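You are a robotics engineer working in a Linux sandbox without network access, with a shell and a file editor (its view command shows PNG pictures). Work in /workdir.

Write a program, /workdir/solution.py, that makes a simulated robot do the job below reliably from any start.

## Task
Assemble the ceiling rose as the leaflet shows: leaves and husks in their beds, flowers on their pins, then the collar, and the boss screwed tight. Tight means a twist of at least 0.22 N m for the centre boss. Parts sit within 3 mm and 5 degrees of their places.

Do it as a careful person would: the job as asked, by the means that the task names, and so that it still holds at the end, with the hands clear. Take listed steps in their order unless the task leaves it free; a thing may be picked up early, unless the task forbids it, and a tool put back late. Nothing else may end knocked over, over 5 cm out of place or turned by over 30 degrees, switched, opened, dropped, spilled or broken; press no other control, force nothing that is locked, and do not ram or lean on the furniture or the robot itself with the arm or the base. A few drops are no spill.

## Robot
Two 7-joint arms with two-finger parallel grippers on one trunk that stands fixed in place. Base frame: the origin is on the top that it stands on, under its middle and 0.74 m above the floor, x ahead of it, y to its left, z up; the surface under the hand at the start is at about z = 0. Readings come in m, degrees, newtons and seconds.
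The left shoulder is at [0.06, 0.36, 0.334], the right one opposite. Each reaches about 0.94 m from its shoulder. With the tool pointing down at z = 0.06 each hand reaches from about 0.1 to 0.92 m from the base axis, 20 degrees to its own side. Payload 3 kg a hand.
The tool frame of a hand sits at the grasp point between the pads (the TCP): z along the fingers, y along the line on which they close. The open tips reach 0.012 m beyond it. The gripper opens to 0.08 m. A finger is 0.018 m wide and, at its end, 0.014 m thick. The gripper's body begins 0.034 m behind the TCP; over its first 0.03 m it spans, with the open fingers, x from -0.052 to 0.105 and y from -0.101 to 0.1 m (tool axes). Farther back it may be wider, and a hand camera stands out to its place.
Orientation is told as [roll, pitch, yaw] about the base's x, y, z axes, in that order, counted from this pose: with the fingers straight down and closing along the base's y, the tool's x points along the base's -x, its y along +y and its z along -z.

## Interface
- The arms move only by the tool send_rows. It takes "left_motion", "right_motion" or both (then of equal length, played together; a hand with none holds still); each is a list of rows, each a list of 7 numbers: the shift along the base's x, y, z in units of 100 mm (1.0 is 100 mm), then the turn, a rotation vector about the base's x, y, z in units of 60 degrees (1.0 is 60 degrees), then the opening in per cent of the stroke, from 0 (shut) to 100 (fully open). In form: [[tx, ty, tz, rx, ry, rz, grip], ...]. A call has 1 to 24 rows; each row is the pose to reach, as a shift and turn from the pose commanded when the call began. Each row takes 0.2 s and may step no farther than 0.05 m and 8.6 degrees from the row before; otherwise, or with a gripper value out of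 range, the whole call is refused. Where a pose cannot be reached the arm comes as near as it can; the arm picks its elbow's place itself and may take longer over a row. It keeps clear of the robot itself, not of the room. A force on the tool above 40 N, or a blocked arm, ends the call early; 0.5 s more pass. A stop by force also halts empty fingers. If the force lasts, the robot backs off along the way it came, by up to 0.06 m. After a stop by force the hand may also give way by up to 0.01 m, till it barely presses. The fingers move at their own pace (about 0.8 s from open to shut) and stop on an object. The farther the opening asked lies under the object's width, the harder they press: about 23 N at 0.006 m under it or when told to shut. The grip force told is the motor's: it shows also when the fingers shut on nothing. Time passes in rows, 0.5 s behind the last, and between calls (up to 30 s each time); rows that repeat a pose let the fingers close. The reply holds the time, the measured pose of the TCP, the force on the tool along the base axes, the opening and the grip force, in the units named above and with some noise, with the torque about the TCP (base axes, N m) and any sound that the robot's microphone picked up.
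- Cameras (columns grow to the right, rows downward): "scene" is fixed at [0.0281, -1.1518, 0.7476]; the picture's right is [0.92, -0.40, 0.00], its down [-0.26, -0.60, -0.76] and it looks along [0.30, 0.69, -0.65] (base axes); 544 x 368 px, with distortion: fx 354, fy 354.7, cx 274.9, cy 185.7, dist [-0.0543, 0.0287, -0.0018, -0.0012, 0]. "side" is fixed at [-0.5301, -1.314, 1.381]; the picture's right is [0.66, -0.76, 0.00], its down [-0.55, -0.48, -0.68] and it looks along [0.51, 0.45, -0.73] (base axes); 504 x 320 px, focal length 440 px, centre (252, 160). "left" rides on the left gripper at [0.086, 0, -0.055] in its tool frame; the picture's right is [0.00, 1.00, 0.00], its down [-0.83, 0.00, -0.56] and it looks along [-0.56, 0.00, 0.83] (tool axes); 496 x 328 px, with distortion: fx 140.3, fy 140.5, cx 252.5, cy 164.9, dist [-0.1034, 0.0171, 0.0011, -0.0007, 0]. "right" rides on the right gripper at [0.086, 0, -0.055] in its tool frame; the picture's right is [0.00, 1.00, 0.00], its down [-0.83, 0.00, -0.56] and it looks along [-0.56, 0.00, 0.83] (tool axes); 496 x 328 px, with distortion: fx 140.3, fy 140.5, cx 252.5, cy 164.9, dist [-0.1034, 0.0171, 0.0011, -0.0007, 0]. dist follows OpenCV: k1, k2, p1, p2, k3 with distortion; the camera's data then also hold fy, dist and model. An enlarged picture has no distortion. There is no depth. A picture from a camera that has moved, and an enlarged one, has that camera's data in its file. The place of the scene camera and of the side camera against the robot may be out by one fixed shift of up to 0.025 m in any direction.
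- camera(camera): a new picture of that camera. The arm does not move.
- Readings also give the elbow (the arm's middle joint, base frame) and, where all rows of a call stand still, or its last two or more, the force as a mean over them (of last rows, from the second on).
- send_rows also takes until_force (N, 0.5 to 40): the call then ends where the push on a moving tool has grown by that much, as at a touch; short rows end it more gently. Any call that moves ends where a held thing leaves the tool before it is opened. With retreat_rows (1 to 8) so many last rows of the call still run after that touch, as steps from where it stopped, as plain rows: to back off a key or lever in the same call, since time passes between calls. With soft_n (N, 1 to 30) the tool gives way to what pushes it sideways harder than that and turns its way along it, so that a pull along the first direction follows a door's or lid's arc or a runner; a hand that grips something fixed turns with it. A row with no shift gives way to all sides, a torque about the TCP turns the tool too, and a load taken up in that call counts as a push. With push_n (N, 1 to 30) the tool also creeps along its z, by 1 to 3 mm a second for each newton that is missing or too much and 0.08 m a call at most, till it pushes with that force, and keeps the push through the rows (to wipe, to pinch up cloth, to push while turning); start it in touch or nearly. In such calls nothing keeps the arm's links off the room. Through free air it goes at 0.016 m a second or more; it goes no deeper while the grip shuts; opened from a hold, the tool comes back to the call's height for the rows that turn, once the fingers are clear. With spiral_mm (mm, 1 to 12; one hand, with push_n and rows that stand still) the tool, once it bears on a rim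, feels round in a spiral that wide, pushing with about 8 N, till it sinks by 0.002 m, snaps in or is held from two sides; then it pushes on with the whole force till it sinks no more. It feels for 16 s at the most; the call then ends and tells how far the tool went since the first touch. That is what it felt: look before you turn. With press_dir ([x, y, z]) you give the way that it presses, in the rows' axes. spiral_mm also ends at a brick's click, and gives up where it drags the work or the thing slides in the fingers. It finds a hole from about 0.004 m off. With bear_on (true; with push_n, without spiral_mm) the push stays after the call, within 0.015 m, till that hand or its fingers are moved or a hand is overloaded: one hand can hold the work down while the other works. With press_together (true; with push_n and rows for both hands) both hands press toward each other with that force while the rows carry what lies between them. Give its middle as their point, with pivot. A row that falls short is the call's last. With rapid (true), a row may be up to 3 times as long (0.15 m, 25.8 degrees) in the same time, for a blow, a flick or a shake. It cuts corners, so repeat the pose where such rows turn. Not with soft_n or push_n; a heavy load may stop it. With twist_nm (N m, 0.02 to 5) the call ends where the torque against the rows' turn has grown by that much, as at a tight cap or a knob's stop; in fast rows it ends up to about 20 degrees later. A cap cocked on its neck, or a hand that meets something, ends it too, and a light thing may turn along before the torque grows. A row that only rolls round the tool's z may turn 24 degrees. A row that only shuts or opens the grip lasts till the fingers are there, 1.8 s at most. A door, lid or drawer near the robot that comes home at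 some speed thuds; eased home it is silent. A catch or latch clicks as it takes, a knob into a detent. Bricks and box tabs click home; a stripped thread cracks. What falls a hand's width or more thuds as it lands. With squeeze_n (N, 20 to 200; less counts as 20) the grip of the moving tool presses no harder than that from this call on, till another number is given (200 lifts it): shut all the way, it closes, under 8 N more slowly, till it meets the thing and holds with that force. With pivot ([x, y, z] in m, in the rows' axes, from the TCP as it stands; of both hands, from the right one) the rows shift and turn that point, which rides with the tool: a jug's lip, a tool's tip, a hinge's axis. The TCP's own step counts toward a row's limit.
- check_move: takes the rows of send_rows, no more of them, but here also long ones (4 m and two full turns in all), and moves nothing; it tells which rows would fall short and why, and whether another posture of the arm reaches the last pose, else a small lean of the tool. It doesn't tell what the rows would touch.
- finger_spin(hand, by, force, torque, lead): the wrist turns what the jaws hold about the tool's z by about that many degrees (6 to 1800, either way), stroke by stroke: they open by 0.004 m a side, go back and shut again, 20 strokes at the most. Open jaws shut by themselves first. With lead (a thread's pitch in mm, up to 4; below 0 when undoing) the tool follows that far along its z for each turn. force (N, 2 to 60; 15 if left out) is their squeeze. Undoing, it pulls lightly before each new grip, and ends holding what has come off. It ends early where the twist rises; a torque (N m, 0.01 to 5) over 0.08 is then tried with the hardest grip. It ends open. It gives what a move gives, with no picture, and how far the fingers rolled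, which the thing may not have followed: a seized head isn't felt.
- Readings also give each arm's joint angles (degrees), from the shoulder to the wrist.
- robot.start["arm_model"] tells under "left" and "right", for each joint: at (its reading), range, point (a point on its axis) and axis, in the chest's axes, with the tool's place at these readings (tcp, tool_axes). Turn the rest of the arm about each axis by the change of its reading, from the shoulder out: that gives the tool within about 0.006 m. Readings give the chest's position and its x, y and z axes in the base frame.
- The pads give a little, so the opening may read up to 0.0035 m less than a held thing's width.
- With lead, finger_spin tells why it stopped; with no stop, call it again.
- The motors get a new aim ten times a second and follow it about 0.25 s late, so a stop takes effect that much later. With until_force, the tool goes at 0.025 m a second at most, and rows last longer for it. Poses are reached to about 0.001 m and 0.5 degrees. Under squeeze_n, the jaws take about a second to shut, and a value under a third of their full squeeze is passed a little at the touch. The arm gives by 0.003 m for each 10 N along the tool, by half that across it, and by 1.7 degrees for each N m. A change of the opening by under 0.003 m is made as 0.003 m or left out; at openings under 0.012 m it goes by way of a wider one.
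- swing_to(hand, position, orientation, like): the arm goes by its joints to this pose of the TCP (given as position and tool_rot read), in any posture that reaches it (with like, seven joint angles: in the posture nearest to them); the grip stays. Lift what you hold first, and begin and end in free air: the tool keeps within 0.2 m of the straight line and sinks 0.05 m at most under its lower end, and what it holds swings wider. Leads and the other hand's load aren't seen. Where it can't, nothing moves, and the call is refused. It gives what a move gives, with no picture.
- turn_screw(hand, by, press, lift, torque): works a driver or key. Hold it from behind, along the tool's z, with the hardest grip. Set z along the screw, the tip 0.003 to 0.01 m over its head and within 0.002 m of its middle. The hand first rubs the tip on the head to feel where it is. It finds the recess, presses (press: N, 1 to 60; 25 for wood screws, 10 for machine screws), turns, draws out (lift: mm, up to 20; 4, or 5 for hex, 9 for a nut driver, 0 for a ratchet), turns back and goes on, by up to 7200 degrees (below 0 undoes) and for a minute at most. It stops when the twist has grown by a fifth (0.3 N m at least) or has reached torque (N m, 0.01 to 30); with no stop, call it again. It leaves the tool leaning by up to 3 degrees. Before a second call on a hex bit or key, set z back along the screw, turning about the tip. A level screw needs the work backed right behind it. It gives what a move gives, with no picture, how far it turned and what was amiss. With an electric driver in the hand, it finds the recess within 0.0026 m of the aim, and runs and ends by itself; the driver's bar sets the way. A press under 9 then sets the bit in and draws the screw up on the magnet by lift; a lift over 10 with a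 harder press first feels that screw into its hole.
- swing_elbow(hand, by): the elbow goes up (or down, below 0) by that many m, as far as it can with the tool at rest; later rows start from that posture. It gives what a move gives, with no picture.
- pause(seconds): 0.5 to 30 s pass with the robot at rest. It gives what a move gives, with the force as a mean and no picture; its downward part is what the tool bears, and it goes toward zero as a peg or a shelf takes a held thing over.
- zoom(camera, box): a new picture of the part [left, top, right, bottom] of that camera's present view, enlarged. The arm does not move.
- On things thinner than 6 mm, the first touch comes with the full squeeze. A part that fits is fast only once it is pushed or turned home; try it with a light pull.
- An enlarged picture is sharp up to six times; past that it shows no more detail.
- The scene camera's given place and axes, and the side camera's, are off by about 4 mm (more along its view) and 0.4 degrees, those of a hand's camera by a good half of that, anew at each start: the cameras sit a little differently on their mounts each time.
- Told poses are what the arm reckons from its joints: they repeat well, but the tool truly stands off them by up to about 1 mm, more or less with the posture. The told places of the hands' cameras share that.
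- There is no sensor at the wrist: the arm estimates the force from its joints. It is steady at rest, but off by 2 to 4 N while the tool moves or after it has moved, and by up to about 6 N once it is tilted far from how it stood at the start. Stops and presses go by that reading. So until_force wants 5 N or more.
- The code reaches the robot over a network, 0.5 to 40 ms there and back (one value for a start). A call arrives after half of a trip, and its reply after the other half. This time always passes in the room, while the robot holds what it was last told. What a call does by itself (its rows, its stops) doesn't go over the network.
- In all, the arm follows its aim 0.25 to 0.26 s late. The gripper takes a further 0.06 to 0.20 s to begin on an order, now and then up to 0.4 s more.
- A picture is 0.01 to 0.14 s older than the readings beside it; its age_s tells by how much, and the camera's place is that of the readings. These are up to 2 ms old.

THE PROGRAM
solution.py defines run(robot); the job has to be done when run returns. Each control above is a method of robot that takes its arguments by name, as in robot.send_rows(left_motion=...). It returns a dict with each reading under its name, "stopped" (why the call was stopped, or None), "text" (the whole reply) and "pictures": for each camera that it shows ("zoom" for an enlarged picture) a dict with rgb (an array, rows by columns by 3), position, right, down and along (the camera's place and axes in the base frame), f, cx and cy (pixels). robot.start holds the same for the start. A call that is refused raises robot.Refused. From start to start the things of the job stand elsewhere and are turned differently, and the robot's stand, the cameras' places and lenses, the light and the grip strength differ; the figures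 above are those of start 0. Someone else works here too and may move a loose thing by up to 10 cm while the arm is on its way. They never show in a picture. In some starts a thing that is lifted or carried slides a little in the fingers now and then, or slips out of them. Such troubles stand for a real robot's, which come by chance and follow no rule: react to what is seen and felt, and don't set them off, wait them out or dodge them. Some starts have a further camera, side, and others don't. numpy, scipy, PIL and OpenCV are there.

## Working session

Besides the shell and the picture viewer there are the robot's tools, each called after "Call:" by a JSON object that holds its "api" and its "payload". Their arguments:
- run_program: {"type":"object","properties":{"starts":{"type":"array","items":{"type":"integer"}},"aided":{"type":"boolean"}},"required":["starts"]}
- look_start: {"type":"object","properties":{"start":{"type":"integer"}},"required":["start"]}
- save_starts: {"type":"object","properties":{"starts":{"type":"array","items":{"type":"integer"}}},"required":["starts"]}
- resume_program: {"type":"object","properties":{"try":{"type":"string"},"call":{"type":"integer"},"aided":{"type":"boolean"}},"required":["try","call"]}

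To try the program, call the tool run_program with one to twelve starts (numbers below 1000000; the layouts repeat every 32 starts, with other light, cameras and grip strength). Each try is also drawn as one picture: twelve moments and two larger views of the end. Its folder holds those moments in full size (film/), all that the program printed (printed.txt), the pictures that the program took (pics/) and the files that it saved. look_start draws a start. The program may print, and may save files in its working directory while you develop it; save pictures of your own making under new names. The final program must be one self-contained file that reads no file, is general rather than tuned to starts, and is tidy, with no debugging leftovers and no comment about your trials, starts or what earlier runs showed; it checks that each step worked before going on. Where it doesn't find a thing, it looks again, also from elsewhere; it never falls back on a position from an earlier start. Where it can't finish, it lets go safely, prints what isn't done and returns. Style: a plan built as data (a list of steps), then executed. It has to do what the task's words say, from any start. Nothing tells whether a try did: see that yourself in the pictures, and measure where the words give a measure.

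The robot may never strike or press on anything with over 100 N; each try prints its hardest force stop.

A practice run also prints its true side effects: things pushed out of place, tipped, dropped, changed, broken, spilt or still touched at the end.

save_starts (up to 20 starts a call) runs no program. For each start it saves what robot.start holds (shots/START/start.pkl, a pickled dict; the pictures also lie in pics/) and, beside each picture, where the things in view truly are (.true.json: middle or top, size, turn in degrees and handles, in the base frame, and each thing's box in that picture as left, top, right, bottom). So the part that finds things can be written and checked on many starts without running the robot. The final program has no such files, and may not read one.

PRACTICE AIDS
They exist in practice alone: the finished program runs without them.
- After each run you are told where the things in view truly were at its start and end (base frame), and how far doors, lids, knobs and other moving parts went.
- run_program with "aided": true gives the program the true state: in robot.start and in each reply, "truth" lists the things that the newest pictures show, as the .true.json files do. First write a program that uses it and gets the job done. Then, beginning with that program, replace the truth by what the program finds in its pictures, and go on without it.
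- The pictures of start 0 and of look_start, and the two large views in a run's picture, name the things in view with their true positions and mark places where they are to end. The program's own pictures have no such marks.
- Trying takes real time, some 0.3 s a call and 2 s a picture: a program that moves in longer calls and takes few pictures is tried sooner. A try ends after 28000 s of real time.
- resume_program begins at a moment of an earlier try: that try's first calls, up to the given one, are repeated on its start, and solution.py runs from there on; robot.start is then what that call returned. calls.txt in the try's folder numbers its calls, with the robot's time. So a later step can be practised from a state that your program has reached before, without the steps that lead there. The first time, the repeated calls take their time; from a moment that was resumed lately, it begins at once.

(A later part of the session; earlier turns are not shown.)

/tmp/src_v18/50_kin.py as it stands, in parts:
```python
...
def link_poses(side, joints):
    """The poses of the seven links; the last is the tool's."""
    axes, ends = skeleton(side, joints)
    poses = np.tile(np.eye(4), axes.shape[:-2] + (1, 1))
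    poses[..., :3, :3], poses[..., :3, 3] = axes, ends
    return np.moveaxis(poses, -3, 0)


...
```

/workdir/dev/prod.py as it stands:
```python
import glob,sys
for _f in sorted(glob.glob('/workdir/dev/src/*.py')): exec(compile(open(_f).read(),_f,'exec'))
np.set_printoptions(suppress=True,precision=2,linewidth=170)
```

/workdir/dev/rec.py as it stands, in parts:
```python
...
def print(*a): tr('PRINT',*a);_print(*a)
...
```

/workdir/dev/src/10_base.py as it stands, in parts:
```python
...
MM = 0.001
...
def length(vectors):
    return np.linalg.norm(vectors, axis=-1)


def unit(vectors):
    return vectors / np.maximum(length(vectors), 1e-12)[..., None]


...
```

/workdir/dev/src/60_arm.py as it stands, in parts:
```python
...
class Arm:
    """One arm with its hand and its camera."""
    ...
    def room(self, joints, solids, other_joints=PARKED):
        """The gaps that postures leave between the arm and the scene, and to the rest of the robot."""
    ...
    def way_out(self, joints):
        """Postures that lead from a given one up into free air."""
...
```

```bash
cd /workdir/dev; export OMP_NUM_THREADS=1; cat exp11.py; python - <<'E'
from dv import *
np.set_printoptions(precision=0)
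def dev(a,b,side='right'):
    Q=np.linspace(a,b,30);P=link_poses(side,Q)[6][:,:3,3];d=unit(P[-1]-P[0]);r=P-P[0];t=np.clip(r@d,0,length(r[-1]))
    arm=Arm(None,side,{})
    print(np.array(b),'dev',round(length(r-t[:,None]*d).max()/MM),'sink',round((min(P[0,2],P[-1,2])-P[:,2].min())/MM),'own',(arm.room(Q,[])[1][::4]/MM), 'elbow',link_poses(side,np.array(b))[2][:3,3]/MM)
a=[43.3, 29.0, 8.8, 107.9, -0.6, 73.3, 7.8]
for b in ([91.4,66.3,-105.8,150.7,34.2,74.6,-89.8],[76.9,60.7,-109.6,129.3,25.7,83.7,-90.9]):
    dev(a,b);dev([-30,-25,0,128,0,77,-90],b);print(link_poses('right',np.array(b))[6].round(2)*100)
arm=Arm(None,'right',{});W=arm.way_out(np.array([91.4,66.3,-105.8,150.7,34.2,74.6,-89.8]));print(np.array(W))
for x,y in zip(W[::-1],W[-2::-1]): dev(x,y)
E
grep -h "lead\|REFUSED" ../runs/019*/trace.txt ../runs/020*/trace.txt | head
```

```text
def run(robot):
    from PIL import Image
    robot.start['pictures']={c:robot.camera(camera=c)['pictures'][c] for c in SIDES}
    job=Job(robot);arm=job.arms[1];ims=[];g=float(arm.read('finger_gap'));down=arm.pose[2,3]>.08
    arm.opening=g if down else 0
    def snap():
        r=robot.zoom(camera='right',box=[160,60,345,200] if down else [170,100,335,215]);im=r['pictures']['zoom']['rgb'].copy()
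        cv2.putText(im,f"z {arm.pose[2,3]*1000:.0f} gap {arm.read('finger_gap')*1000:.1f} F {arm.read('gripper_force')}",(4,16),0,.55,(0,255,0),1);ims.append(cv2.resize(im,(372,243)))
    snap()
    if down:
        P=arm.pose;G=frame(P[:3,2]*(.06,.06,0))@raised(P,-HOVER);arm.set_fingers(.053);snap()
        for T in between(P,raised(G,.025),(.25,.5,.75,1))+[raised(G,.012),G]: arm.glide(T,stride=.01);snap()
        for o in (.04,.034,.02,0): arm.set_fingers(o);snap()
    else:
        for d in (3,3,3,4,4,5,6,8,10,20,30): arm.glide(raised(arm.pose,d*MM),stride=.012);snap()
    Image.fromarray(np.vstack([np.hstack(ims[i:i+4]) for i in (0,4,8)])).save('seq.png')
[  91.   66. -106.  151.   34.   75.  -90.] dev 173 sink 110 own [25. 25. 25. 25. 25. 25. 25. 25.] elbow [133. -78. 482.]
[  91.   66. -106.  151.   34.   75.  -90.] dev 149 sink 143 own [25. 25. 25. 25. 25. 25. 25. 25.] elbow [133. -78. 482.]
[[-69. -61. -39.  36.]
 [-53.  79. -31. -50.]
 [ 50.  -0. -87.  25.]
 [  0.   0.   0. 100.]]
[  77.   61. -110.  129.   26.   84.  -91.] dev 188 sink 74 own [25. 25. 25. 25. 25. 25. 25. 25.] elbow [ 195. -122.  513.]
[  77.   61. -110.  129.   26.   84.  -91.] dev 189 sink 181 own [25. 25. 25. 25. 25. 25. 25. 25.] elbow [ 195. -122.  513.]
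[[-69. -61. -39.  44.]
 [-53.  79. -31. -54.]
 [ 50.  -0. -87.  35.]
 [  0.   0.   0. 100.]]
[[  91.   66. -106.  151.   34.   75.  -90.]
 [  85.   64. -108.  142.   30.   78.  -90.]
 [  77.   61. -110.  129.   26.   84.  -91.]
 [  75.   58. -118.  118.   19.   94.  -93.]
 [ -25.  -25.    0.  128.    0.   77.  -90.]]
[  75.   58. -118.  118.   19.   94.  -93.] dev 231 sink 224 own [25. 25. 25. 25. 25. 25. 25. 25.] elbow [ 194. -139.  534.]
[  77.   61. -110.  129.   26.   84.  -91.] dev 4 sink 0 own [25. 25. 25. 25. 25. 25. 25. 25.] elbow [ 195. -122.  513.]
[  85.   64. -108.  142.   30.   78.  -90.] dev 3 sink 0 own [25. 25. 25. 25. 25. 25. 25. 25.] elbow [164. -95. 494.]
[  91.   66. -106.  151.   34.   75.  -90.] dev 2 sink 0 own [25. 25. 25. 25. 25. 25. 25. 25.] elbow [133. -78. 482.]grep: ../runs/019*/trace.txt: No such file or directory
grep: ../runs/020*/trace.txt: No such file or directory
```

```bash
cd /workdir/dev && ls && wc -l src/*.py && cat build.sh && cat src/60_arm.py
```

```text
ba.py
body.py
build.sh
dv.py
ed.py
exp1.py
exp10.py
exp11.py
exp12.py
exp2.py
exp3.py
exp4.py
exp5.py
exp6.py
exp7.py
exp8.py
exp9.py
guard.py
kin.py
l2.py
layout.py
lg.py
mkres.py
mock.py
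mont.py
montage.py
orc.py
orc2.py
plantest.py
plate_cams.pkl
platefit.py
prod.py
rec.py
refine.py
refplate.py
res.py
shapefit.py
show.py
shp.py
smoke.py
src
t1.py
t10.py
t11.py
t12.py
t13.py
t14.py
t15.py
t16.py
t17.py
t18.py
t19.py
t2.py
t20.py
t21.py
t22.py
t23.py
t24.py
t25.py
t26.py
t27.py
t28.py
t3.py
t4.py
t5.py
t6.py
t7.py
t8.py
t9.py
vt.py
  139 src/10_base.py
  167 src/20_shapes.py
  242 src/30_view.py
  237 src/40_find.py
  127 src/50_kin.py
  129 src/55_scene.py
  169 src/60_arm.py
  255 src/70_plan.py
  415 src/80_job.py
   55 src/90_run.py
 1935 total
#!/bin/bash
# build.sh [extra files appended for development]
cd /workdir/dev; cat src/*.py "$@" > ../solution.py; python -m py_compile ../solution.py && rm -rf ../__pycache__; wc -l ../solution.py
# ------------------------------------------------------------------ the arms

PARKED = np.array([10, -55, 0, 100, 0, 110, -45])
TOUCH = 8       # N
TIGHT = 0.35    # N m: what the boss needs, with a margin for the error of the reading


def ball_gap(balls, others):
    gaps = length(balls[..., :, None, :3] - others[..., None, :, :3]) - balls[..., 3:] - others[..., None, :, 3]
    return gaps.min(axis=(-1, -2))


class Arm:
    """One arm with its hand and its camera."""

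    def __init__(self, robot, side, readings):
        self.robot, self.side, self.readings = robot, side, readings
        self.other = SIDES[1 - SIDES.index(side)]
        self.opening = FULL_OPENING
        self.mount = np.zeros(6)    # the camera's true pose, as a step from the told one
        self.cast = 0               # the tint that the camera gives to wood
        self.load = None            # the part in the hand, with its pose in the tool's frame
        self.hover = None           # the pose from which the hand has gone down among the things

    def read(self, name):
        return np.array(self.readings[f"{self.side}_{name}"], float)

    @property
    def pose(self):
        turn = Rotation.from_euler("xyz", self.read("tool_rot"), degrees=True)
        return frame(self.read("position"), turn.as_matrix() @ POINTING_DOWN)

    def call(self, control, **arguments):
        reply = getattr(self.robot, control)(**arguments)
        self.readings.update(reply)
        if "left the tool" in str(reply["stopped"]):
            self.readings.update(self.robot.send_rows(**self.rows([])))
        if self.load and self.read("finger_gap") < 6 * MM:
            part, self.load = self.held(), None
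            raise Lost(part, "has slipped out of the fingers")
        return reply

    def held(self):
        """The load where it is now."""
        return Part(self.load.kind, self.pose @ self.load.pose)

    def rows(self, way, stride=0.025):
        start = self.pose
        poses = [start]
        for pose in way:
            step = step_between(poses[-1], pose)
            count = int(max(length(step[:3]) * MM / stride, length(step[3:]) / 8)) + 1
            poses += between(poses[-1], pose, np.arange(1, count + 1) / count)
        if len(poses) > 24 and stride < 0.04:
            return self.rows(way, stride * 1.2)
        rows = [np.r_[(pose[:3, 3] - start[:3, 3]) * 10,
                      Rotation.from_matrix(pose[:3, :3] @ start[:3, :3].T).as_rotvec(degrees=True) / 60,
                      100 * self.opening / FULL_OPENING].tolist() for pose in poses[1:] + poses[-1:]]
        return {f"{self.side}_motion": rows}

    def can_glide(self, *way):
        return "short" not in self.robot.check_move(**self.rows(way))["text"]

    def glide(self, *way, stride=0.025, **options):
        """Move straight through some poses; tell whether nothing stopped the hand."""
        return self.call("send_rows", **self.rows(way, stride), **options)["stopped"] is None

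    def set_fingers(self, opening):
        self.opening = min(opening, FULL_OPENING)
        self.glide()

    def spin(self, degrees):
        """Turn the boss between the fingers. Tells what stopped it."""
        return str(self.call("finger_spin", hand=self.side, by=degrees, force=20, torque=TIGHT,
                             lead=float(np.copysign(THREAD_PITCH, degrees)))["stopped"])

    def swing(self, joints):
        pose = link_poses(self.side, joints)[6]
        angles = Rotation.from_matrix(pose[:3, :3] @ POINTING_DOWN).as_euler("xyz", degrees=True)
        try:
            reply = self.call("swing_to", hand=self.side, position=pose[:3, 3].tolist(),
                              orientation=angles.tolist(), like=np.asarray(joints, float).tolist())
        except self.robot.Refused:
            return False
        if reply["stopped"]:
            raise Setback(f"the {self.side} arm was stopped on its way: {reply['stopped']}")
        return True

    def lead(self, joints):
        """Take the tool along the way that a swing to a posture would."""
        start = self.read("joint angles")
        poses = link_poses(self.side, np.linspace(start, joints, int(abs(joints - start).max() / 4) + 2))[6]
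        return all(self.can_glide(*way) and self.glide(*way) for way in np.array_split(poses[1:], len(poses) // 8 + 1))

    def room(self, joints, solids, other_joints=PARKED):
        """The gaps that postures leave between the arm and the scene, and to the rest of the robot."""
        poses = link_poses(self.side, joints)
        links = arm_balls(poses, range(2, 7))
        outer = np.concatenate([links, carry_balls(poses[6], HAND_BALLS)], axis=-2)
        column = arm_balls(poses, range(2))[..., :9, :]
        other = link_poses(self.other, other_joints)
        other = np.concatenate([arm_balls(other), carry_balls(other[6], np.r_[HAND_BALLS[:16], [(0, 0, 0, 0.05)]])])
        return clearance(links + (0, 0, 0, 0.01), solids), np.min([
            clearance(outer, ROBOT_STAND), ball_gap(outer[..., 11:36, :], column) - 0.012,
            ball_gap(outer[..., :36, :], other) - 0.045], axis=0)

    def way_is_free(self, goal, solids, wary):
        """Whether the straight way of the joints to a posture keeps clear of everything.

        Where an end of the way is tight, a wary way has to gain room from there on.
        """
        start = self.read("joint angles")
        span = abs(goal - start).max()
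        path = np.linspace(start, goal, int(span / 2.5) + 3)
        hand = np.concatenate([HAND_BALLS, finger_balls(self.read("finger_gap"))])
        tools = link_poses(self.side, path)[6]
        gaps = [*self.room(path, solids, self.readings[f"{self.other}_joint angles"]),
                clearance(carry_balls(tools, hand), solids + ROBOT_STAND)]
        if self.load:
            gaps.append(clearance(carry_balls(tools, self.load.skin()), solids + ROBOT_STAND))
        gaps = np.min(gaps, axis=0)
        gain = np.linspace(0, span, len(path)) * 0.6 * MM * wary
        return np.all(gaps > np.minimum(np.minimum(gaps[0] + gain, gaps[-1] + gain[::-1]), AMPLE) - 4 * MM)

    def way_out(self, joints):
        """Postures that lead from a given one up into free air."""
        pose = link_poses(self.side, joints)[6]
        outward = (pose[:3, 3] - SHOULDER[self.side]) * (1, 1, 0)
        stops = [joints]
        for height in (0.04, 0.1, 0.2):
            shift = unit(outward) * np.clip(0.42 - length(outward), -height, height) + (0, 0, height)
            higher, reached = follow(self.side, stops[-1:], frame(shift) @ pose)
            if reached[0] and joint_room(higher[0]) > 1:
                stops.append(higher[0])
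        bearing = np.clip(heading(outward) * JOINT_SIGN[self.side][0], -70, 50)
        return stops + [np.array([bearing, -25, 0, 128, 0, 77, joints[6]])]

    def travel(self, goal, solids):
        """Go to a posture, as directly as is safe."""
        hover, self.hover = self.hover, None
        if hover is not None and hover[2, 3] > self.pose[2, 3] + 0.01:
            self.glide(raised(self.pose, (hover[2, 3] - self.pose[2, 3]) / 3), hover, stride=0.012)
        stops = self.way_out(goal) + self.way_out(self.read("joint angles"))[:0:-1]
        while stops:
            for move, wary, index in product((self.swing, self.lead), (True, False), range(len(stops))):
                if self.way_is_free(stops[index], solids, wary) and move(stops[index]):
                    stops = stops[:index]
                    break
            else:
                raise Setback(f"the {self.side} arm finds no free way")

    def picture(self, points):
        """An enlarged picture that just holds some points, as far as the camera sees them."""
        lens = self.robot.start["pictures"][self.side]
        seen = carry(inverse(self.pose @ CAMERA), points)
        flat = np.clip(seen[:, :2] / np.maximum(seen[:, 2:], 0.01), (-1.6, -1.2), (1.6, 0.75))
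        k1, k2 = lens.get("dist", (0, 0))[:2]
        square = (flat ** 2).sum(axis=1, keepdims=True)
        pixels = flat * (1 + k1 * square + k2 * square ** 2) * lens["f"] + (lens["cx"], lens["cy"])
        whole = np.array(lens["rgb"].shape[1::-1], float)
        size = whole * np.clip((np.ptp(pixels, axis=0) / whole).max(), 1 / 6, 0.9)
        corner = np.clip((pixels.min(axis=0) + pixels.max(axis=0) - size) / 2, 0, whole - size)
        reply = self.robot.zoom(camera=self.side, box=np.r_[corner, corner + size].tolist())
        view = View(reply["pictures"]["zoom"], self.mount, self.cast)
        finger = FINGER + (0, self.read("finger_gap") / 2, 0)
        view.hidden = view.cover(carry(self.pose, points) for points in (finger, finger * (1, -1, 1), PALM))
        return view
```

```bash
cd /workdir/dev && cat src/50_kin.py src/10_base.py
```

```text
# ------------------------------------------------------------ the robot's body

SIDES = ("left", "right")
SHOULDER = {"left": np.array([0.06, 0.36, 0.334]), "right": np.array([0.06, -0.36, 0.334])}
JOINT_SIGN = {"left": np.array([-1, 1, -1, 1, -1, 1, -1]), "right": np.ones(7)}
# The joints' ranges, without the postures in which the wrist is bent over backward.
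JOINT_MIN = np.array([-164, -99, -164, 38, -125, -5, -209])
JOINT_MAX = np.array([164, 99, 164, 174, 125, 140, 119])
LINK_END = np.array([(0, 0, 0), (0, 0, 0), (0.0825, 0, 0.316), (-0.0825, 0, 0.384),
                     (0, 0, 0), (-0.088, 0, 0), (0, 0, 0.207)])
POINTING_DOWN = np.diag([-1.0, 1.0, -1.0])
CAMERA = frame((0.0855, 0, -0.055), rot(1, -34.2) @ rot(2, 90))    # in the tool's frame
FULL_OPENING = 0.08


def ball_table(rows):
    return np.array([(*middle, radius) for first, last, radius, count in rows
                     for middle in np.linspace(first, last, count)]) * MM


# Balls that stand for the links. Each row gives the first and the last middle
# (mm, from the link's end), the radius and the count.
LINK_BALLS = [ball_table(rows) for rows in (
    [((0, 0, -190), (0, -15, -90), 58, 3), ((0, -35, -40), (0, -70, 0), 60, 2)],
    [((0, 15, 0), (0, 70, 0), 60, 2), ((0, 40, 60), (0, 0, 130), 60, 2), ((0, 0, 185), (0, 0, 240), 57, 2)],
    [((-50, 25, -40), (0, 55, 0), 57, 2)],
    [((82, 0, -384), (82, -55, -384), 56, 2), ((32, -25, -344), (0, 0, -284), 57, 2)],
    [((0, 0, -235), (0, 10, -200), 56, 2), ((0, 60, -150), (0, 85, -60), 38, 3), ((0, 78, 0), (0, 35, 0), 53, 2)],
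    [((88, -5, 0), (43, 0, 0), 47, 2), ((0, 0, -45), (0, 0, 25), 47, 3)],
    [((0, 0, -135), (0, 45, -130), 44, 2)])]
HAND_BALLS = ball_table([
    ((0, -78, -62), (0, 78, -62), 26, 9), ((0, -75, -85), (0, 75, -85), 31, 6),
    ((89, 0, -64), (89, 0, -64), 23, 1), ((62, 0, -76), (42, 0, -85), 12, 2),
    *[((x, -96, -39), (x, 96, -39), 5, 17) for x in (-14, 0, 14)],
    *[((x, -14, z), (x, 14, z), 4, 3) for x, z in ((-34, -50), (-48, -50), (-48, -65), (-48, -80))]])
FINGER_BALLS = ball_table([
    *[((x, y, -4), (x, y, 9.5), 2, 4) for x in (-7, 0, 7) for y in (2, 12)],
    ((0, 13, -13), (0, 17, -26), 10, 2)])
# What the hand hides from its camera.
FINGER = np.concatenate([block((-10, 10), (0, 15), (12,)), block((-12, 12), (0, 28), (-20, -40))])
PALM = block((0, 20), (-105, 105), (-33, -50))


def skeleton(side, joints):
    """The axes and end points of the seven links, for an array of postures."""
    angles = np.asarray(joints, float) * JOINT_SIGN[side]
    axes, ends = [np.eye(3)], [SHOULDER[side]]
    for link in range(7):
        axes.append(axes[-1] @ rot(1 if link % 2 else 2, angles[..., link]))
        ends.append(ends[-1] + axes[-1] @ LINK_END[link])
    return np.stack(axes[1:], axis=-3), np.stack(ends[1:], axis=-2)


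def link_poses(side, joints):
    """The poses of the seven links; the last is the tool's."""
    axes, ends = skeleton(side, joints)
    poses = np.tile(np.eye(4), axes.shape[:-2] + (1, 1))
    poses[..., :3, :3], poses[..., :3, 3] = axes, ends
    return np.moveaxis(poses, -3, 0)


def arm_balls(poses, links=range(7)):
    return np.concatenate([carry_balls(poses[link], LINK_BALLS[link]) for link in links], axis=-2)


def finger_balls(opening):
    finger = FINGER_BALLS + (0, opening / 2, 0, 0)
    return np.concatenate([finger, finger * (1, -1, 1, 1)])


def joint_room(joints):
    """Degrees left to the nearest end of a joint's range."""
    return np.minimum(joints - JOINT_MIN, JOINT_MAX - joints).min(axis=-1)


def strain(joints):
    """How awkward postures are: twisted, or near the end of a joint's range."""
    twist = (joints - (0, 20, 0, 120, 0, 60, -45)) / (120, 90, 50, 90, 80, 90, 200)
    return (twist ** 2).sum(axis=-1) + 8 / np.maximum(joint_room(joints), 1)


def postures(side, pose):
    """All postures that reach a tool pose, sampled along the last joint's range."""
    sign = JOINT_SIGN[side]
    q7 = np.arange(JOINT_MIN[6] + 3, JOINT_MAX[6] - 2, 2.0) * sign[6]
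    hand = pose[:3, :3] @ rot(2, -q7)
    to_wrist = carry(pose, -LINK_END[6]) - hand @ LINK_END[5] - SHOULDER[side]
    upper, fore = length(LINK_END[2:4])
    crook = np.arcsin(LINK_END[2, 0] / upper) + np.arcsin(LINK_END[2, 0] / fore)
    seen = np.einsum("nji,nj->ni", hand, to_wrist)
    found = []
    with np.errstate(invalid="ignore"):
        elbow = np.arccos((upper ** 2 + fore ** 2 - length(to_wrist) ** 2) / (2 * upper * fore))
        q4 = 180 - np.degrees(elbow - crook)
        span = rot(1, -q4) @ LINK_END[2] + LINK_END[3]
        spread = np.arccos(span[:, 2] / np.hypot(seen[:, 0], seen[:, 2]))
        for wrist, shoulder in product((1, -1), repeat=2):
            q6 = (np.degrees(np.arctan2(-seen[:, 0], seen[:, 2]) + wrist * spread) + 90) % 360 - 90
            turned = np.einsum("nij,nj->ni", rot(1, q6), seen) / span[:, :1]
            q5 = np.degrees(np.arctan2(-turned[:, 1], turned[:, 0]))
            arm = hand @ rot(1, -q6) @ rot(2, -q5) @ rot(1, -q4)
            q1 = heading(shoulder * arm[:, :2, 2].T)
            q2 = shoulder * np.degrees(np.arccos(arm[:, 2, 2]))
            q3 = heading(shoulder * (arm[:, 2, :2] * (-1, 1)).T)
            found.append(np.stack([q1, q2, q3, q4, q5, q6, q7], axis=1) * sign)
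        found = np.concatenate(found)
        return found[joint_room(found) > 2]


def follow(side, joints, pose):
    """The postures that an array of postures passes into on a short way to a pose."""
    joints = np.array(joints, float)
    for _ in range(8):
        axes, ends = skeleton(side, joints)
        turn = Rotation.from_matrix(pose[:3, :3] @ np.swapaxes(axes[:, 6], 1, 2)).as_rotvec()
        miss = np.c_[pose[:3, 3] - ends[:, 6], turn / 4]
        if length(miss).max() < 0.3 * MM:
            break
        pivots = np.where(np.arange(7)[:, None] % 2, axes[..., 1], axes[..., 2])
        starts = ends - np.einsum("nlij,lj->nli", axes, LINK_END)
        rates = np.concatenate([np.cross(pivots, ends[:, 6:] - starts), pivots / 4], axis=2)
        stride = miss * np.minimum(1, 0.04 / np.maximum(length(miss), 1e-9))[:, None]
        stiff = np.swapaxes(rates, 1, 2) @ rates + 1e-5 * np.eye(6)
        joints += np.degrees(rates @ np.linalg.solve(stiff, stride[..., None]))[..., 0] * JOINT_SIGN[side]
    return joints, length(miss) < 2 * MM


"""Assemble the ceiling rose: leaves, husks, flowers, collar and boss.

The job is a list of steps (make_plan) that run() carries out in order. Things
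are found with the hand cameras by fitting their outlines to the pictures, and
the arms move along paths that are checked against all that has been seen.
Lengths are in metres and angles in degrees, unless a table says millimetres.
A pose is a 4 x 4 matrix in the base frame.
"""
from copy import copy
from dataclasses import dataclass, field, replace
from functools import cached_property, partial
from itertools import chain, islice, product

import cv2
import numpy as np
from scipy.spatial import ConvexHull
from scipy.spatial.transform import Rotation

MM = 0.001
AMPLE = 0.025


class Setback(Exception):
    """An attempt has failed in a way that another attempt may make good."""


class Lost(Setback):
    """A part has gone astray, near the pose that it is given with."""

    def __init__(self, part, how):
        super().__init__(f"a {part.kind.name} {how}")
        self.spot = part.middle()


# ------------------------------------------------------------------ geometry

def rot(axis, degrees):
    """Rotation matrices about axis 0, 1 or 2, for one angle or an array."""
    angle = np.radians(np.asarray(degrees, float))
    i, j = (axis + 1) % 3, (axis + 2) % 3
    matrix = np.zeros(angle.shape + (3, 3))
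    matrix[..., axis, axis] = 1
    matrix[..., i, i] = matrix[..., j, j] = np.cos(angle)
    matrix[..., j, i] = np.sin(angle)
    matrix[..., i, j] = -np.sin(angle)
    return matrix


def frame(position=(0, 0, 0), axes=np.eye(3)):
    pose = np.eye(4)
    pose[:3, :3], pose[:3, 3] = axes, position
    return pose


def inverse(pose):
    return frame(-pose[:3, :3].T @ pose[:3, 3], pose[:3, :3].T)


def carry(pose, points):
    """Points given in a pose's own frame, in the frame that the pose is in."""
    return np.asarray(points, float) @ pose[:3, :3].T + pose[:3, 3]


def raised(pose, height):
    return frame((0, 0, height)) @ pose


def spun(pose, degrees):
    return pose @ frame(axes=rot(2, degrees))


def nudged(pose, step):
    """A pose after a step in its own axes: a shift (mm) and a turn (degrees)."""
    return pose @ frame(step[:3] * MM, cv2.Rodrigues(np.radians(step[3:]))[0])


def step_between(pose, other):
    """The step that nudges one pose to the other."""
    change = inverse(pose) @ other
    turn = Rotation.from_matrix(change[:3, :3]).as_rotvec(degrees=True)
    return np.r_[change[:3, 3] / MM, turn]


def heading(vector):
    return np.degrees(np.arctan2(vector[1], vector[0]))


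def length(vectors):
    return np.linalg.norm(vectors, axis=-1)


def unit(vectors):
    return vectors / np.maximum(length(vectors), 1e-12)[..., None]


def apart(pose, other):
    """How far two poses are from each other, seen from above."""
    return length(pose[:2, 3] - other[:2, 3])


def tilt(pose):
    return np.degrees(np.arccos(np.clip(pose[2, 2], -1, 1)))


def between(pose, other, shares):
    """Poses on the straight way from one pose to another."""
    return [nudged(pose, step_between(pose, other) * share) for share in shares]


class Solid:
    """The convex hull of some points, as a thing to keep clear of."""

    def __init__(self, points):
        self.points = np.asarray(points, float)
        faces = np.unique(ConvexHull(self.points).equations[:, :3].round(3), axis=0)
        self.normals = unit(np.concatenate([faces, faces[abs(faces[:, 2]) < 0.5] + (0, 0, 1)]))
        self.offsets = (self.points @ self.normals.T).max(axis=0)
        self.low, self.high = self.points.min(axis=0), self.points.max(axis=0)


def clearance(balls, solids):
    """The gap, up to AMPLE, between some solids and each set of balls (x, y, z, radius)."""
    middles, radii = balls[..., :3].reshape(-1, 3), balls[..., 3].ravel()
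    low, high = middles.T - radii - AMPLE, middles.T + radii + AMPLE
    gaps = np.full(len(radii), AMPLE)
    for solid in solids:
        near = np.flatnonzero(((high > solid.low[:, None]) & (low < solid.high[:, None])).all(axis=0))
        beyond = (middles[near] @ solid.normals.T - solid.offsets).max(axis=1)
        gaps[near] = np.minimum(gaps[near], beyond - radii[near])
    return gaps.reshape(balls.shape[:-1]).min(axis=-1, initial=AMPLE)


def carry_balls(poses, balls):
    """Balls given in a pose's own frame, for one pose or an array of poses."""
    poses = np.asarray(poses)
    middles = balls[:, :3] @ np.swapaxes(poses[..., :3, :3], -1, -2) + poses[..., None, :3, 3]
    return np.concatenate([middles, 0 * middles[..., :1] + balls[:, 3:]], axis=-1)
```

```bash
cd /workdir/dev && cat src/70_plan.py
```

```text
# ------------------------------------------------------- choosing how to grasp

PITCHES = (0, 10, -10, 20, -20, 30, -30, 42, 52, 60)    # leans of the hand that raise its camera
HOVER = 0.105
EASY = 14    # the cost up to which a move is made without a search for a better one


@dataclass
class Grasp:
    pose: np.ndarray       # of the tool, in the frame of the held part
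    width: float
    cost: float
    onset: np.ndarray      # of the tool, in the part's frame before the fingers close
    span: float            # the least opening there


@dataclass
class Reach:
    """How an arm comes down to a pose of its tool."""
    way: list             # poses, from the hover down
    opening: float
    joints: np.ndarray    # at the hover
    cost: float


@dataclass
class Move:
    arm: Arm
    part: Part
    grasp: Grasp
    goal: np.ndarray
    pick: Reach
    cost: float


def hand_pose(turn, pitch, tips, setback=0):
    """The tool's pose with its pads over the origin and their lowest corners at some height (mm)."""
    axes = rot(2, turn) @ rot(1, pitch) @ POINTING_DOWN
    pad = rot(2, turn) @ (setback, 0, tips + 9 * abs(axes[2]).sum())
    return frame((pad - 2.5 * axes[:, 2]) * MM, axes)


def neat_grasps(kind):
    """Grasps that take a part as it lies."""
    for (x, turn, setback, width, tips, cost), pitch in product(kind.grips, PITCHES):
        pose = frame((x * MM, 0, 0)) @ hand_pose(turn, pitch, tips, setback * np.sign(pitch))
        yield Grasp(pose, width * MM, cost + abs(pitch) / 12, pose, width * MM)


def rough_grasps(kind):
    """Grasps for tight corners, in which the closing fingers shift and turn the part."""
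    turns = range(-45, 46, 15) if kind.repeats == 1 else (-10, 0, 10)
    for grasp, shift, turn in product(neat_grasps(kind), range(-24, 25, 6), turns):
        pivot = frame(grasp.pose[:3, 3])
        onset = spun(pivot, turn) @ inverse(pivot) @ grasp.pose @ frame((0, shift * MM, 0))
        foot = carry(inverse(onset), kind.surface[1])
        span = 2 * abs(foot[length(foot[:, ::2]) < 0.04, 1]).max()
        if span < FULL_OPENING - 6 * MM:
            yield Grasp(grasp.pose, grasp.width, grasp.cost + abs(shift) / 6 + abs(turn) / 10, onset, span)


def releases(load):
    """Poses of the tool that leave its load on the table at the origin, with their costs, the best first.

    It costs a little if the part has to drop or tip, and much if it may not come to rest upright.
    """
    kind, hand = load.kind, np.concatenate([HAND_BALLS, finger_balls(0.06)])
    axes = np.array([load.pose[:3, :3].T] + [rot(0, roll) @ rot(1, pitch) @ POINTING_DOWN
                                             for roll in (0, 35, -35) for pitch in range(-60, 101, 10)])
    ups = axes[:, 2] @ load.pose[:3, :3]
    places = (ups @ -kind.corners.T).max(axis=1)[:, None] * (0, 0, 1) - axes @ load.middle()
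    drops = np.maximum(2.5 * MM - places[:, 2] - (axes[:, 2] @ hand[:, :3].T - hand[:, 3]).min(axis=1), 0)
    rests = kind.settled(unit(ups[:, None] + 0.25 * np.r_[np.eye(3), -np.eye(3)]))
    costs = drops / (3 * MM) + 4 * np.arccos(np.clip(ups[:, 2], -1, 1)) + 20 * (1 - rests[..., 2].mean(axis=1))
    costs[1:] += 1
    return [(costs[index], raised(frame(places[index], axes[index]), drops[index])) for index in np.argsort(costs)]


def askew_grasps(part):
    """Grasps of a part in any attitude. The closing fingers take up a little of its slope."""
    kind, grasps = part.kind, []
    for (x, way, width), sign in product(kind.spans, (1, -1)):
        across = sign * part.pose[:3, :3] @ way
        slope = np.degrees(np.arcsin(np.clip(across[2], -1, 1)))
        lean = slope - np.clip(slope, -15, 15)
        hold = inverse(part.pose) @ frame(carry(part.pose, (x * MM, 0, kind.waist * MM)), rot(2, heading(across) - 90))
        for pitch, tips in product(PITCHES, (-9, -5, -2, 1)) if abs(slope) < 48 else ():
            pose, onset = [hold @ frame(axes=rot(0, roll)) @ hand_pose(0, pitch, tips) for roll in (slope, lean)]
            cost = abs(pitch) / 20 + abs(slope) / 8 + (tips + 9) / 3 + 3 * way[2]
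            grasps.append(Grasp(pose, width * MM, cost, onset, (width + abs(slope - lean) / 5) * MM))
    own = [Solid(points) for points in kind.bulk]
    return [grasp for grasp in grasps
            if clearance(carry_balls(grasp.pose, np.r_[HAND_BALLS, finger_balls(grasp.width + 8 * MM)]), own) > 0]


def way_down(pose, kind):
    hover = frame(pose[:3, 2] * (-0.06, -0.06, 0)) @ raised(pose, HOVER)
    return [hover, raised(pose, kind.entry * MM), pose]


class Planner:
    """Finds ways to handle one part in the scene as it stands."""

    def __init__(self, scene, part, mishaps):
        self.kind, self.solids, self.mishaps = part.kind, scene.solids(without=part), mishaps
        self.plate, self.known = scene.plate, {}

    def finger_room(self, pose, width):
        """The best opening around a part, and the gap that the hand then leaves."""
        way = way_down(pose, self.kind)
        poses = np.array(between(*way[:2], (0, 0.5)) + between(*way[1:], (0, 0.5, 1)))
        openings = np.minimum(width + np.array([20, 12, 6]) * MM, FULL_OPENING)
        fingers = np.array([carry_balls(poses, finger_balls(opening)) for opening in openings])
        gaps = np.minimum(clearance(fingers, self.solids), clearance(fingers, ROBOT_STAND) + 4 * MM).min(axis=1)
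        best = np.argmax(np.minimum(gaps, 3 * MM) + 0.03 * openings)
        return openings[best], min(4 * gaps[best], clearance(carry_balls(poses, HAND_BALLS), self.solids).min())

    def reach(self, arm, pose, width):
        key = (arm.side, width, *np.round(pose[:3].ravel() + 1e-5, 3))
            self.known[key] = self.work_out(arm, pose, width)

    def work_out(self, arm, pose, width):
        joints = postures(arm.side, pose)
        if not len(joints):
            return None
        opening, gap = self.finger_room(pose, width)
        if gap < 2 * MM:
            return None
        joints = joints[np.argsort(strain(joints))[:36:3]]
        way = way_down(pose, self.kind)
        path, reached = [], True
        for stop in way[::-1]:
            joints, arrived = follow(arm.side, joints, stop)
            reached &= arrived & (joint_room(joints) > 1)
            path.append(joints)
        gaps, own_gaps = np.min(arm.room(np.array(path), self.solids), axis=1)
        gaps = np.minimum(gaps, gap)
        costs = (strain(np.array(path)).max(axis=0) + 10 * MM / np.maximum(gaps, MM)
                 + np.maximum(18 - own_gaps / MM, 0) / 2)
        costs[~reached | (gaps < MM) | (own_gaps < 0)] = np.inf
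        for side, other in self.mishaps:
            costs += (side == arm.side) * 12 / (1 + (length(step_between(pose, other)) / 15) ** 2)
        best = costs.argmin()
        return Reach(way, opening, joints[best], costs[best]) if np.isfinite(costs[best]) else None

    def move(self, arms, part, goals, grasps=None):
        """The best way for one arm to take a part and set it down in one of some poses."""
        best = None
        for grasp, arm in product(self.roomy(part, neat_grasps(self.kind)) if grasps is None else grasps, arms):
            if best and best.cost < grasp.cost + 5:
                break
            pick = self.reach(arm, part.pose @ grasp.onset, grasp.span)
            for goal in goals if pick else ():
                put = self.reach(arm, goal @ grasp.pose, grasp.width)
                if put:
                    cost = grasp.cost + pick.cost + put.cost + abs(put.joints - pick.joints).max() / 200
                    if not best or cost < best.cost:
                        best = Move(arm, part, grasp, goal, pick, cost)
        return best

    def roomy(self, part, grasps):
        """Those grasps of a part that leave room for the hand, the handiest first."""
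        grasps = sorted(grasps, key=lambda grasp: grasp.cost)
        hands = carry_balls(np.reshape([part.pose @ grasp.onset for grasp in grasps], (-1, 4, 4)), HAND_BALLS)
        return [grasp for grasp, gap in zip(grasps, clearance(hands, self.solids + ROBOT_STAND)) if gap > 2 * MM]

    def reachable(self, arms, part, grasps):
        """Those grasps of a part that an arm can come down to, the handiest first."""
        return (grasp for grasp in self.roomy(part, grasps)
                if any(self.reach(arm, part.pose @ grasp.onset, grasp.span) for arm in arms))

    def best_reach(self, arm, poses, width):
        reaches = [self.reach(arm, pose, width) for pose in poses]
        return min(filter(None, reaches), key=lambda reach: reach.cost, default=None)

    def free_spots(self):
        """Poses on the table with room all round, the handiest first."""
        spots = block(range(200, 601, 40), range(-560, 481, 40), (0,)) + (0, self.plate[1, 3], 0)
        radius = length(self.kind.surface[..., :2]).max() + 0.025
        balls = np.c_[spots + (0, 0, 0.02), np.full(len(spots), radius)]
        gaps = clearance(balls[:, None], self.solids[1:] + ROBOT_STAND)
        costs = length(spots - (0.4, 0.4 * self.plate[1, 3], 0)) - 5 * gaps
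        return [[frame(spots[index], rot(2, turn)) for turn in range(0, 360, 30)]
                for index in np.argsort(costs) if gaps[index] > 0][:12:3]

    def relay(self, arms, part, goals, grasps):
        """A move to a spot on the table from which the part can be brought to one of the goals."""
        grasps = list(islice(self.reachable(arms, part, grasps), 20))
        found = []
        for poses in self.free_spots():
            while poses and not (found and found[-1].cost < EASY):
                move = self.move(arms, part, poses, grasps)
                if not move:
                    break
                onward = self.move(arms, Part(self.kind, move.goal), goals)
                if onward:
                    move.cost = max(move.cost, onward.cost)
                    found.append(move)
                poses = [pose for pose in poses if pose is not move.goal]
            if found:
                return min(found, key=lambda move: move.cost)
        return None

    def way_aside(self, arms, arm, load, width, goals=()):
        """How an arm sets a load down on the table, if possible upright and within reach of the goals."""
        for cost, release in releases(load)[:12]:
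            fallback = None
            for poses in self.free_spots():
                reaches = [self.reach(arm, pose @ release, width) for pose in poses]
                for reach in sorted(filter(None, reaches), key=lambda reach: reach.cost):
                    reach = replace(reach, cost=reach.cost + cost)
                    if not goals or self.move(arms, Part(self.kind, reach.way[-1] @ load.pose).upright(), goals):
                        return reach
                    fallback = fallback or reach
            if fallback:
                return fallback
        return None

    def rescue(self, arms, part):
        """The best move that takes up a part which lies askew and turns it toward upright."""
        grasps = [replace(grasp, cost=grasp.cost + releases(Part(self.kind, inverse(grasp.pose)))[0][0])
                  for grasp in self.roomy(part, askew_grasps(part))]
        found = []
        for grasp, arm in product(islice(self.reachable(arms, part, grasps), 6), arms):
            pick = self.reach(arm, part.pose @ grasp.onset, grasp.span)
            put = pick and self.way_aside(arms, arm, Part(self.kind, inverse(grasp.pose)), grasp.width)
            if put:
                goal = put.way[-1] @ inverse(grasp.pose)
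                found.append(Move(arm, part, grasp, goal, pick, grasp.cost + pick.cost + put.cost))
        return min(found, key=lambda move: move.cost, default=None)


# Where a camera looks at the plate from: bearing, distance, height, and the hand's turn from the bearing.
CAMERA_STATIONS = [(270, 0.1, 0.22, 180), (315, 0.17, 0.26, 270), (0, 0.08, 0.42, 180), (45, 0.17, 0.26, 90),
                   (90, 0.1, 0.22, 180), (90, 0.17, 0.26, 270), (270, 0.17, 0.26, 90), (180, 0.1, 0.22, 180),
                   (45, 0.11, 0.25, 180), (135, 0.12, 0.36, 180), (315, 0.11, 0.25, 180), (90, 0.2, 0.3, 90)]


def viewpoint(arm, eye, target, turns, solids):
    """The posture that puts an arm's camera at eye with a free sight of target, or None."""
    aim = Rotation.align_vectors([unit(np.subtract(target, eye))], [(0, 0, -1)])[0].as_matrix()
    found = []
    for turn in turns:
        axes = aim @ rot(2, turn) @ rot(1, 20) @ POINTING_DOWN
        pose = frame(eye - axes @ CAMERA[:3, 3], axes)
        hand = carry_balls(pose, np.concatenate([HAND_BALLS, finger_balls(FULL_OPENING)]))
        if clearance(hand, solids + ROBOT_STAND) >= AMPLE:
            found += list(postures(arm.side, pose))
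    found = np.array(sorted(found, key=strain)[:60:3]).reshape(-1, 7)
    found = found[np.min(arm.room(found, solids), axis=0) > 0.02] if len(found) else found
    return found[0] if len(found) and strain(found[0]) < 7 else None
```

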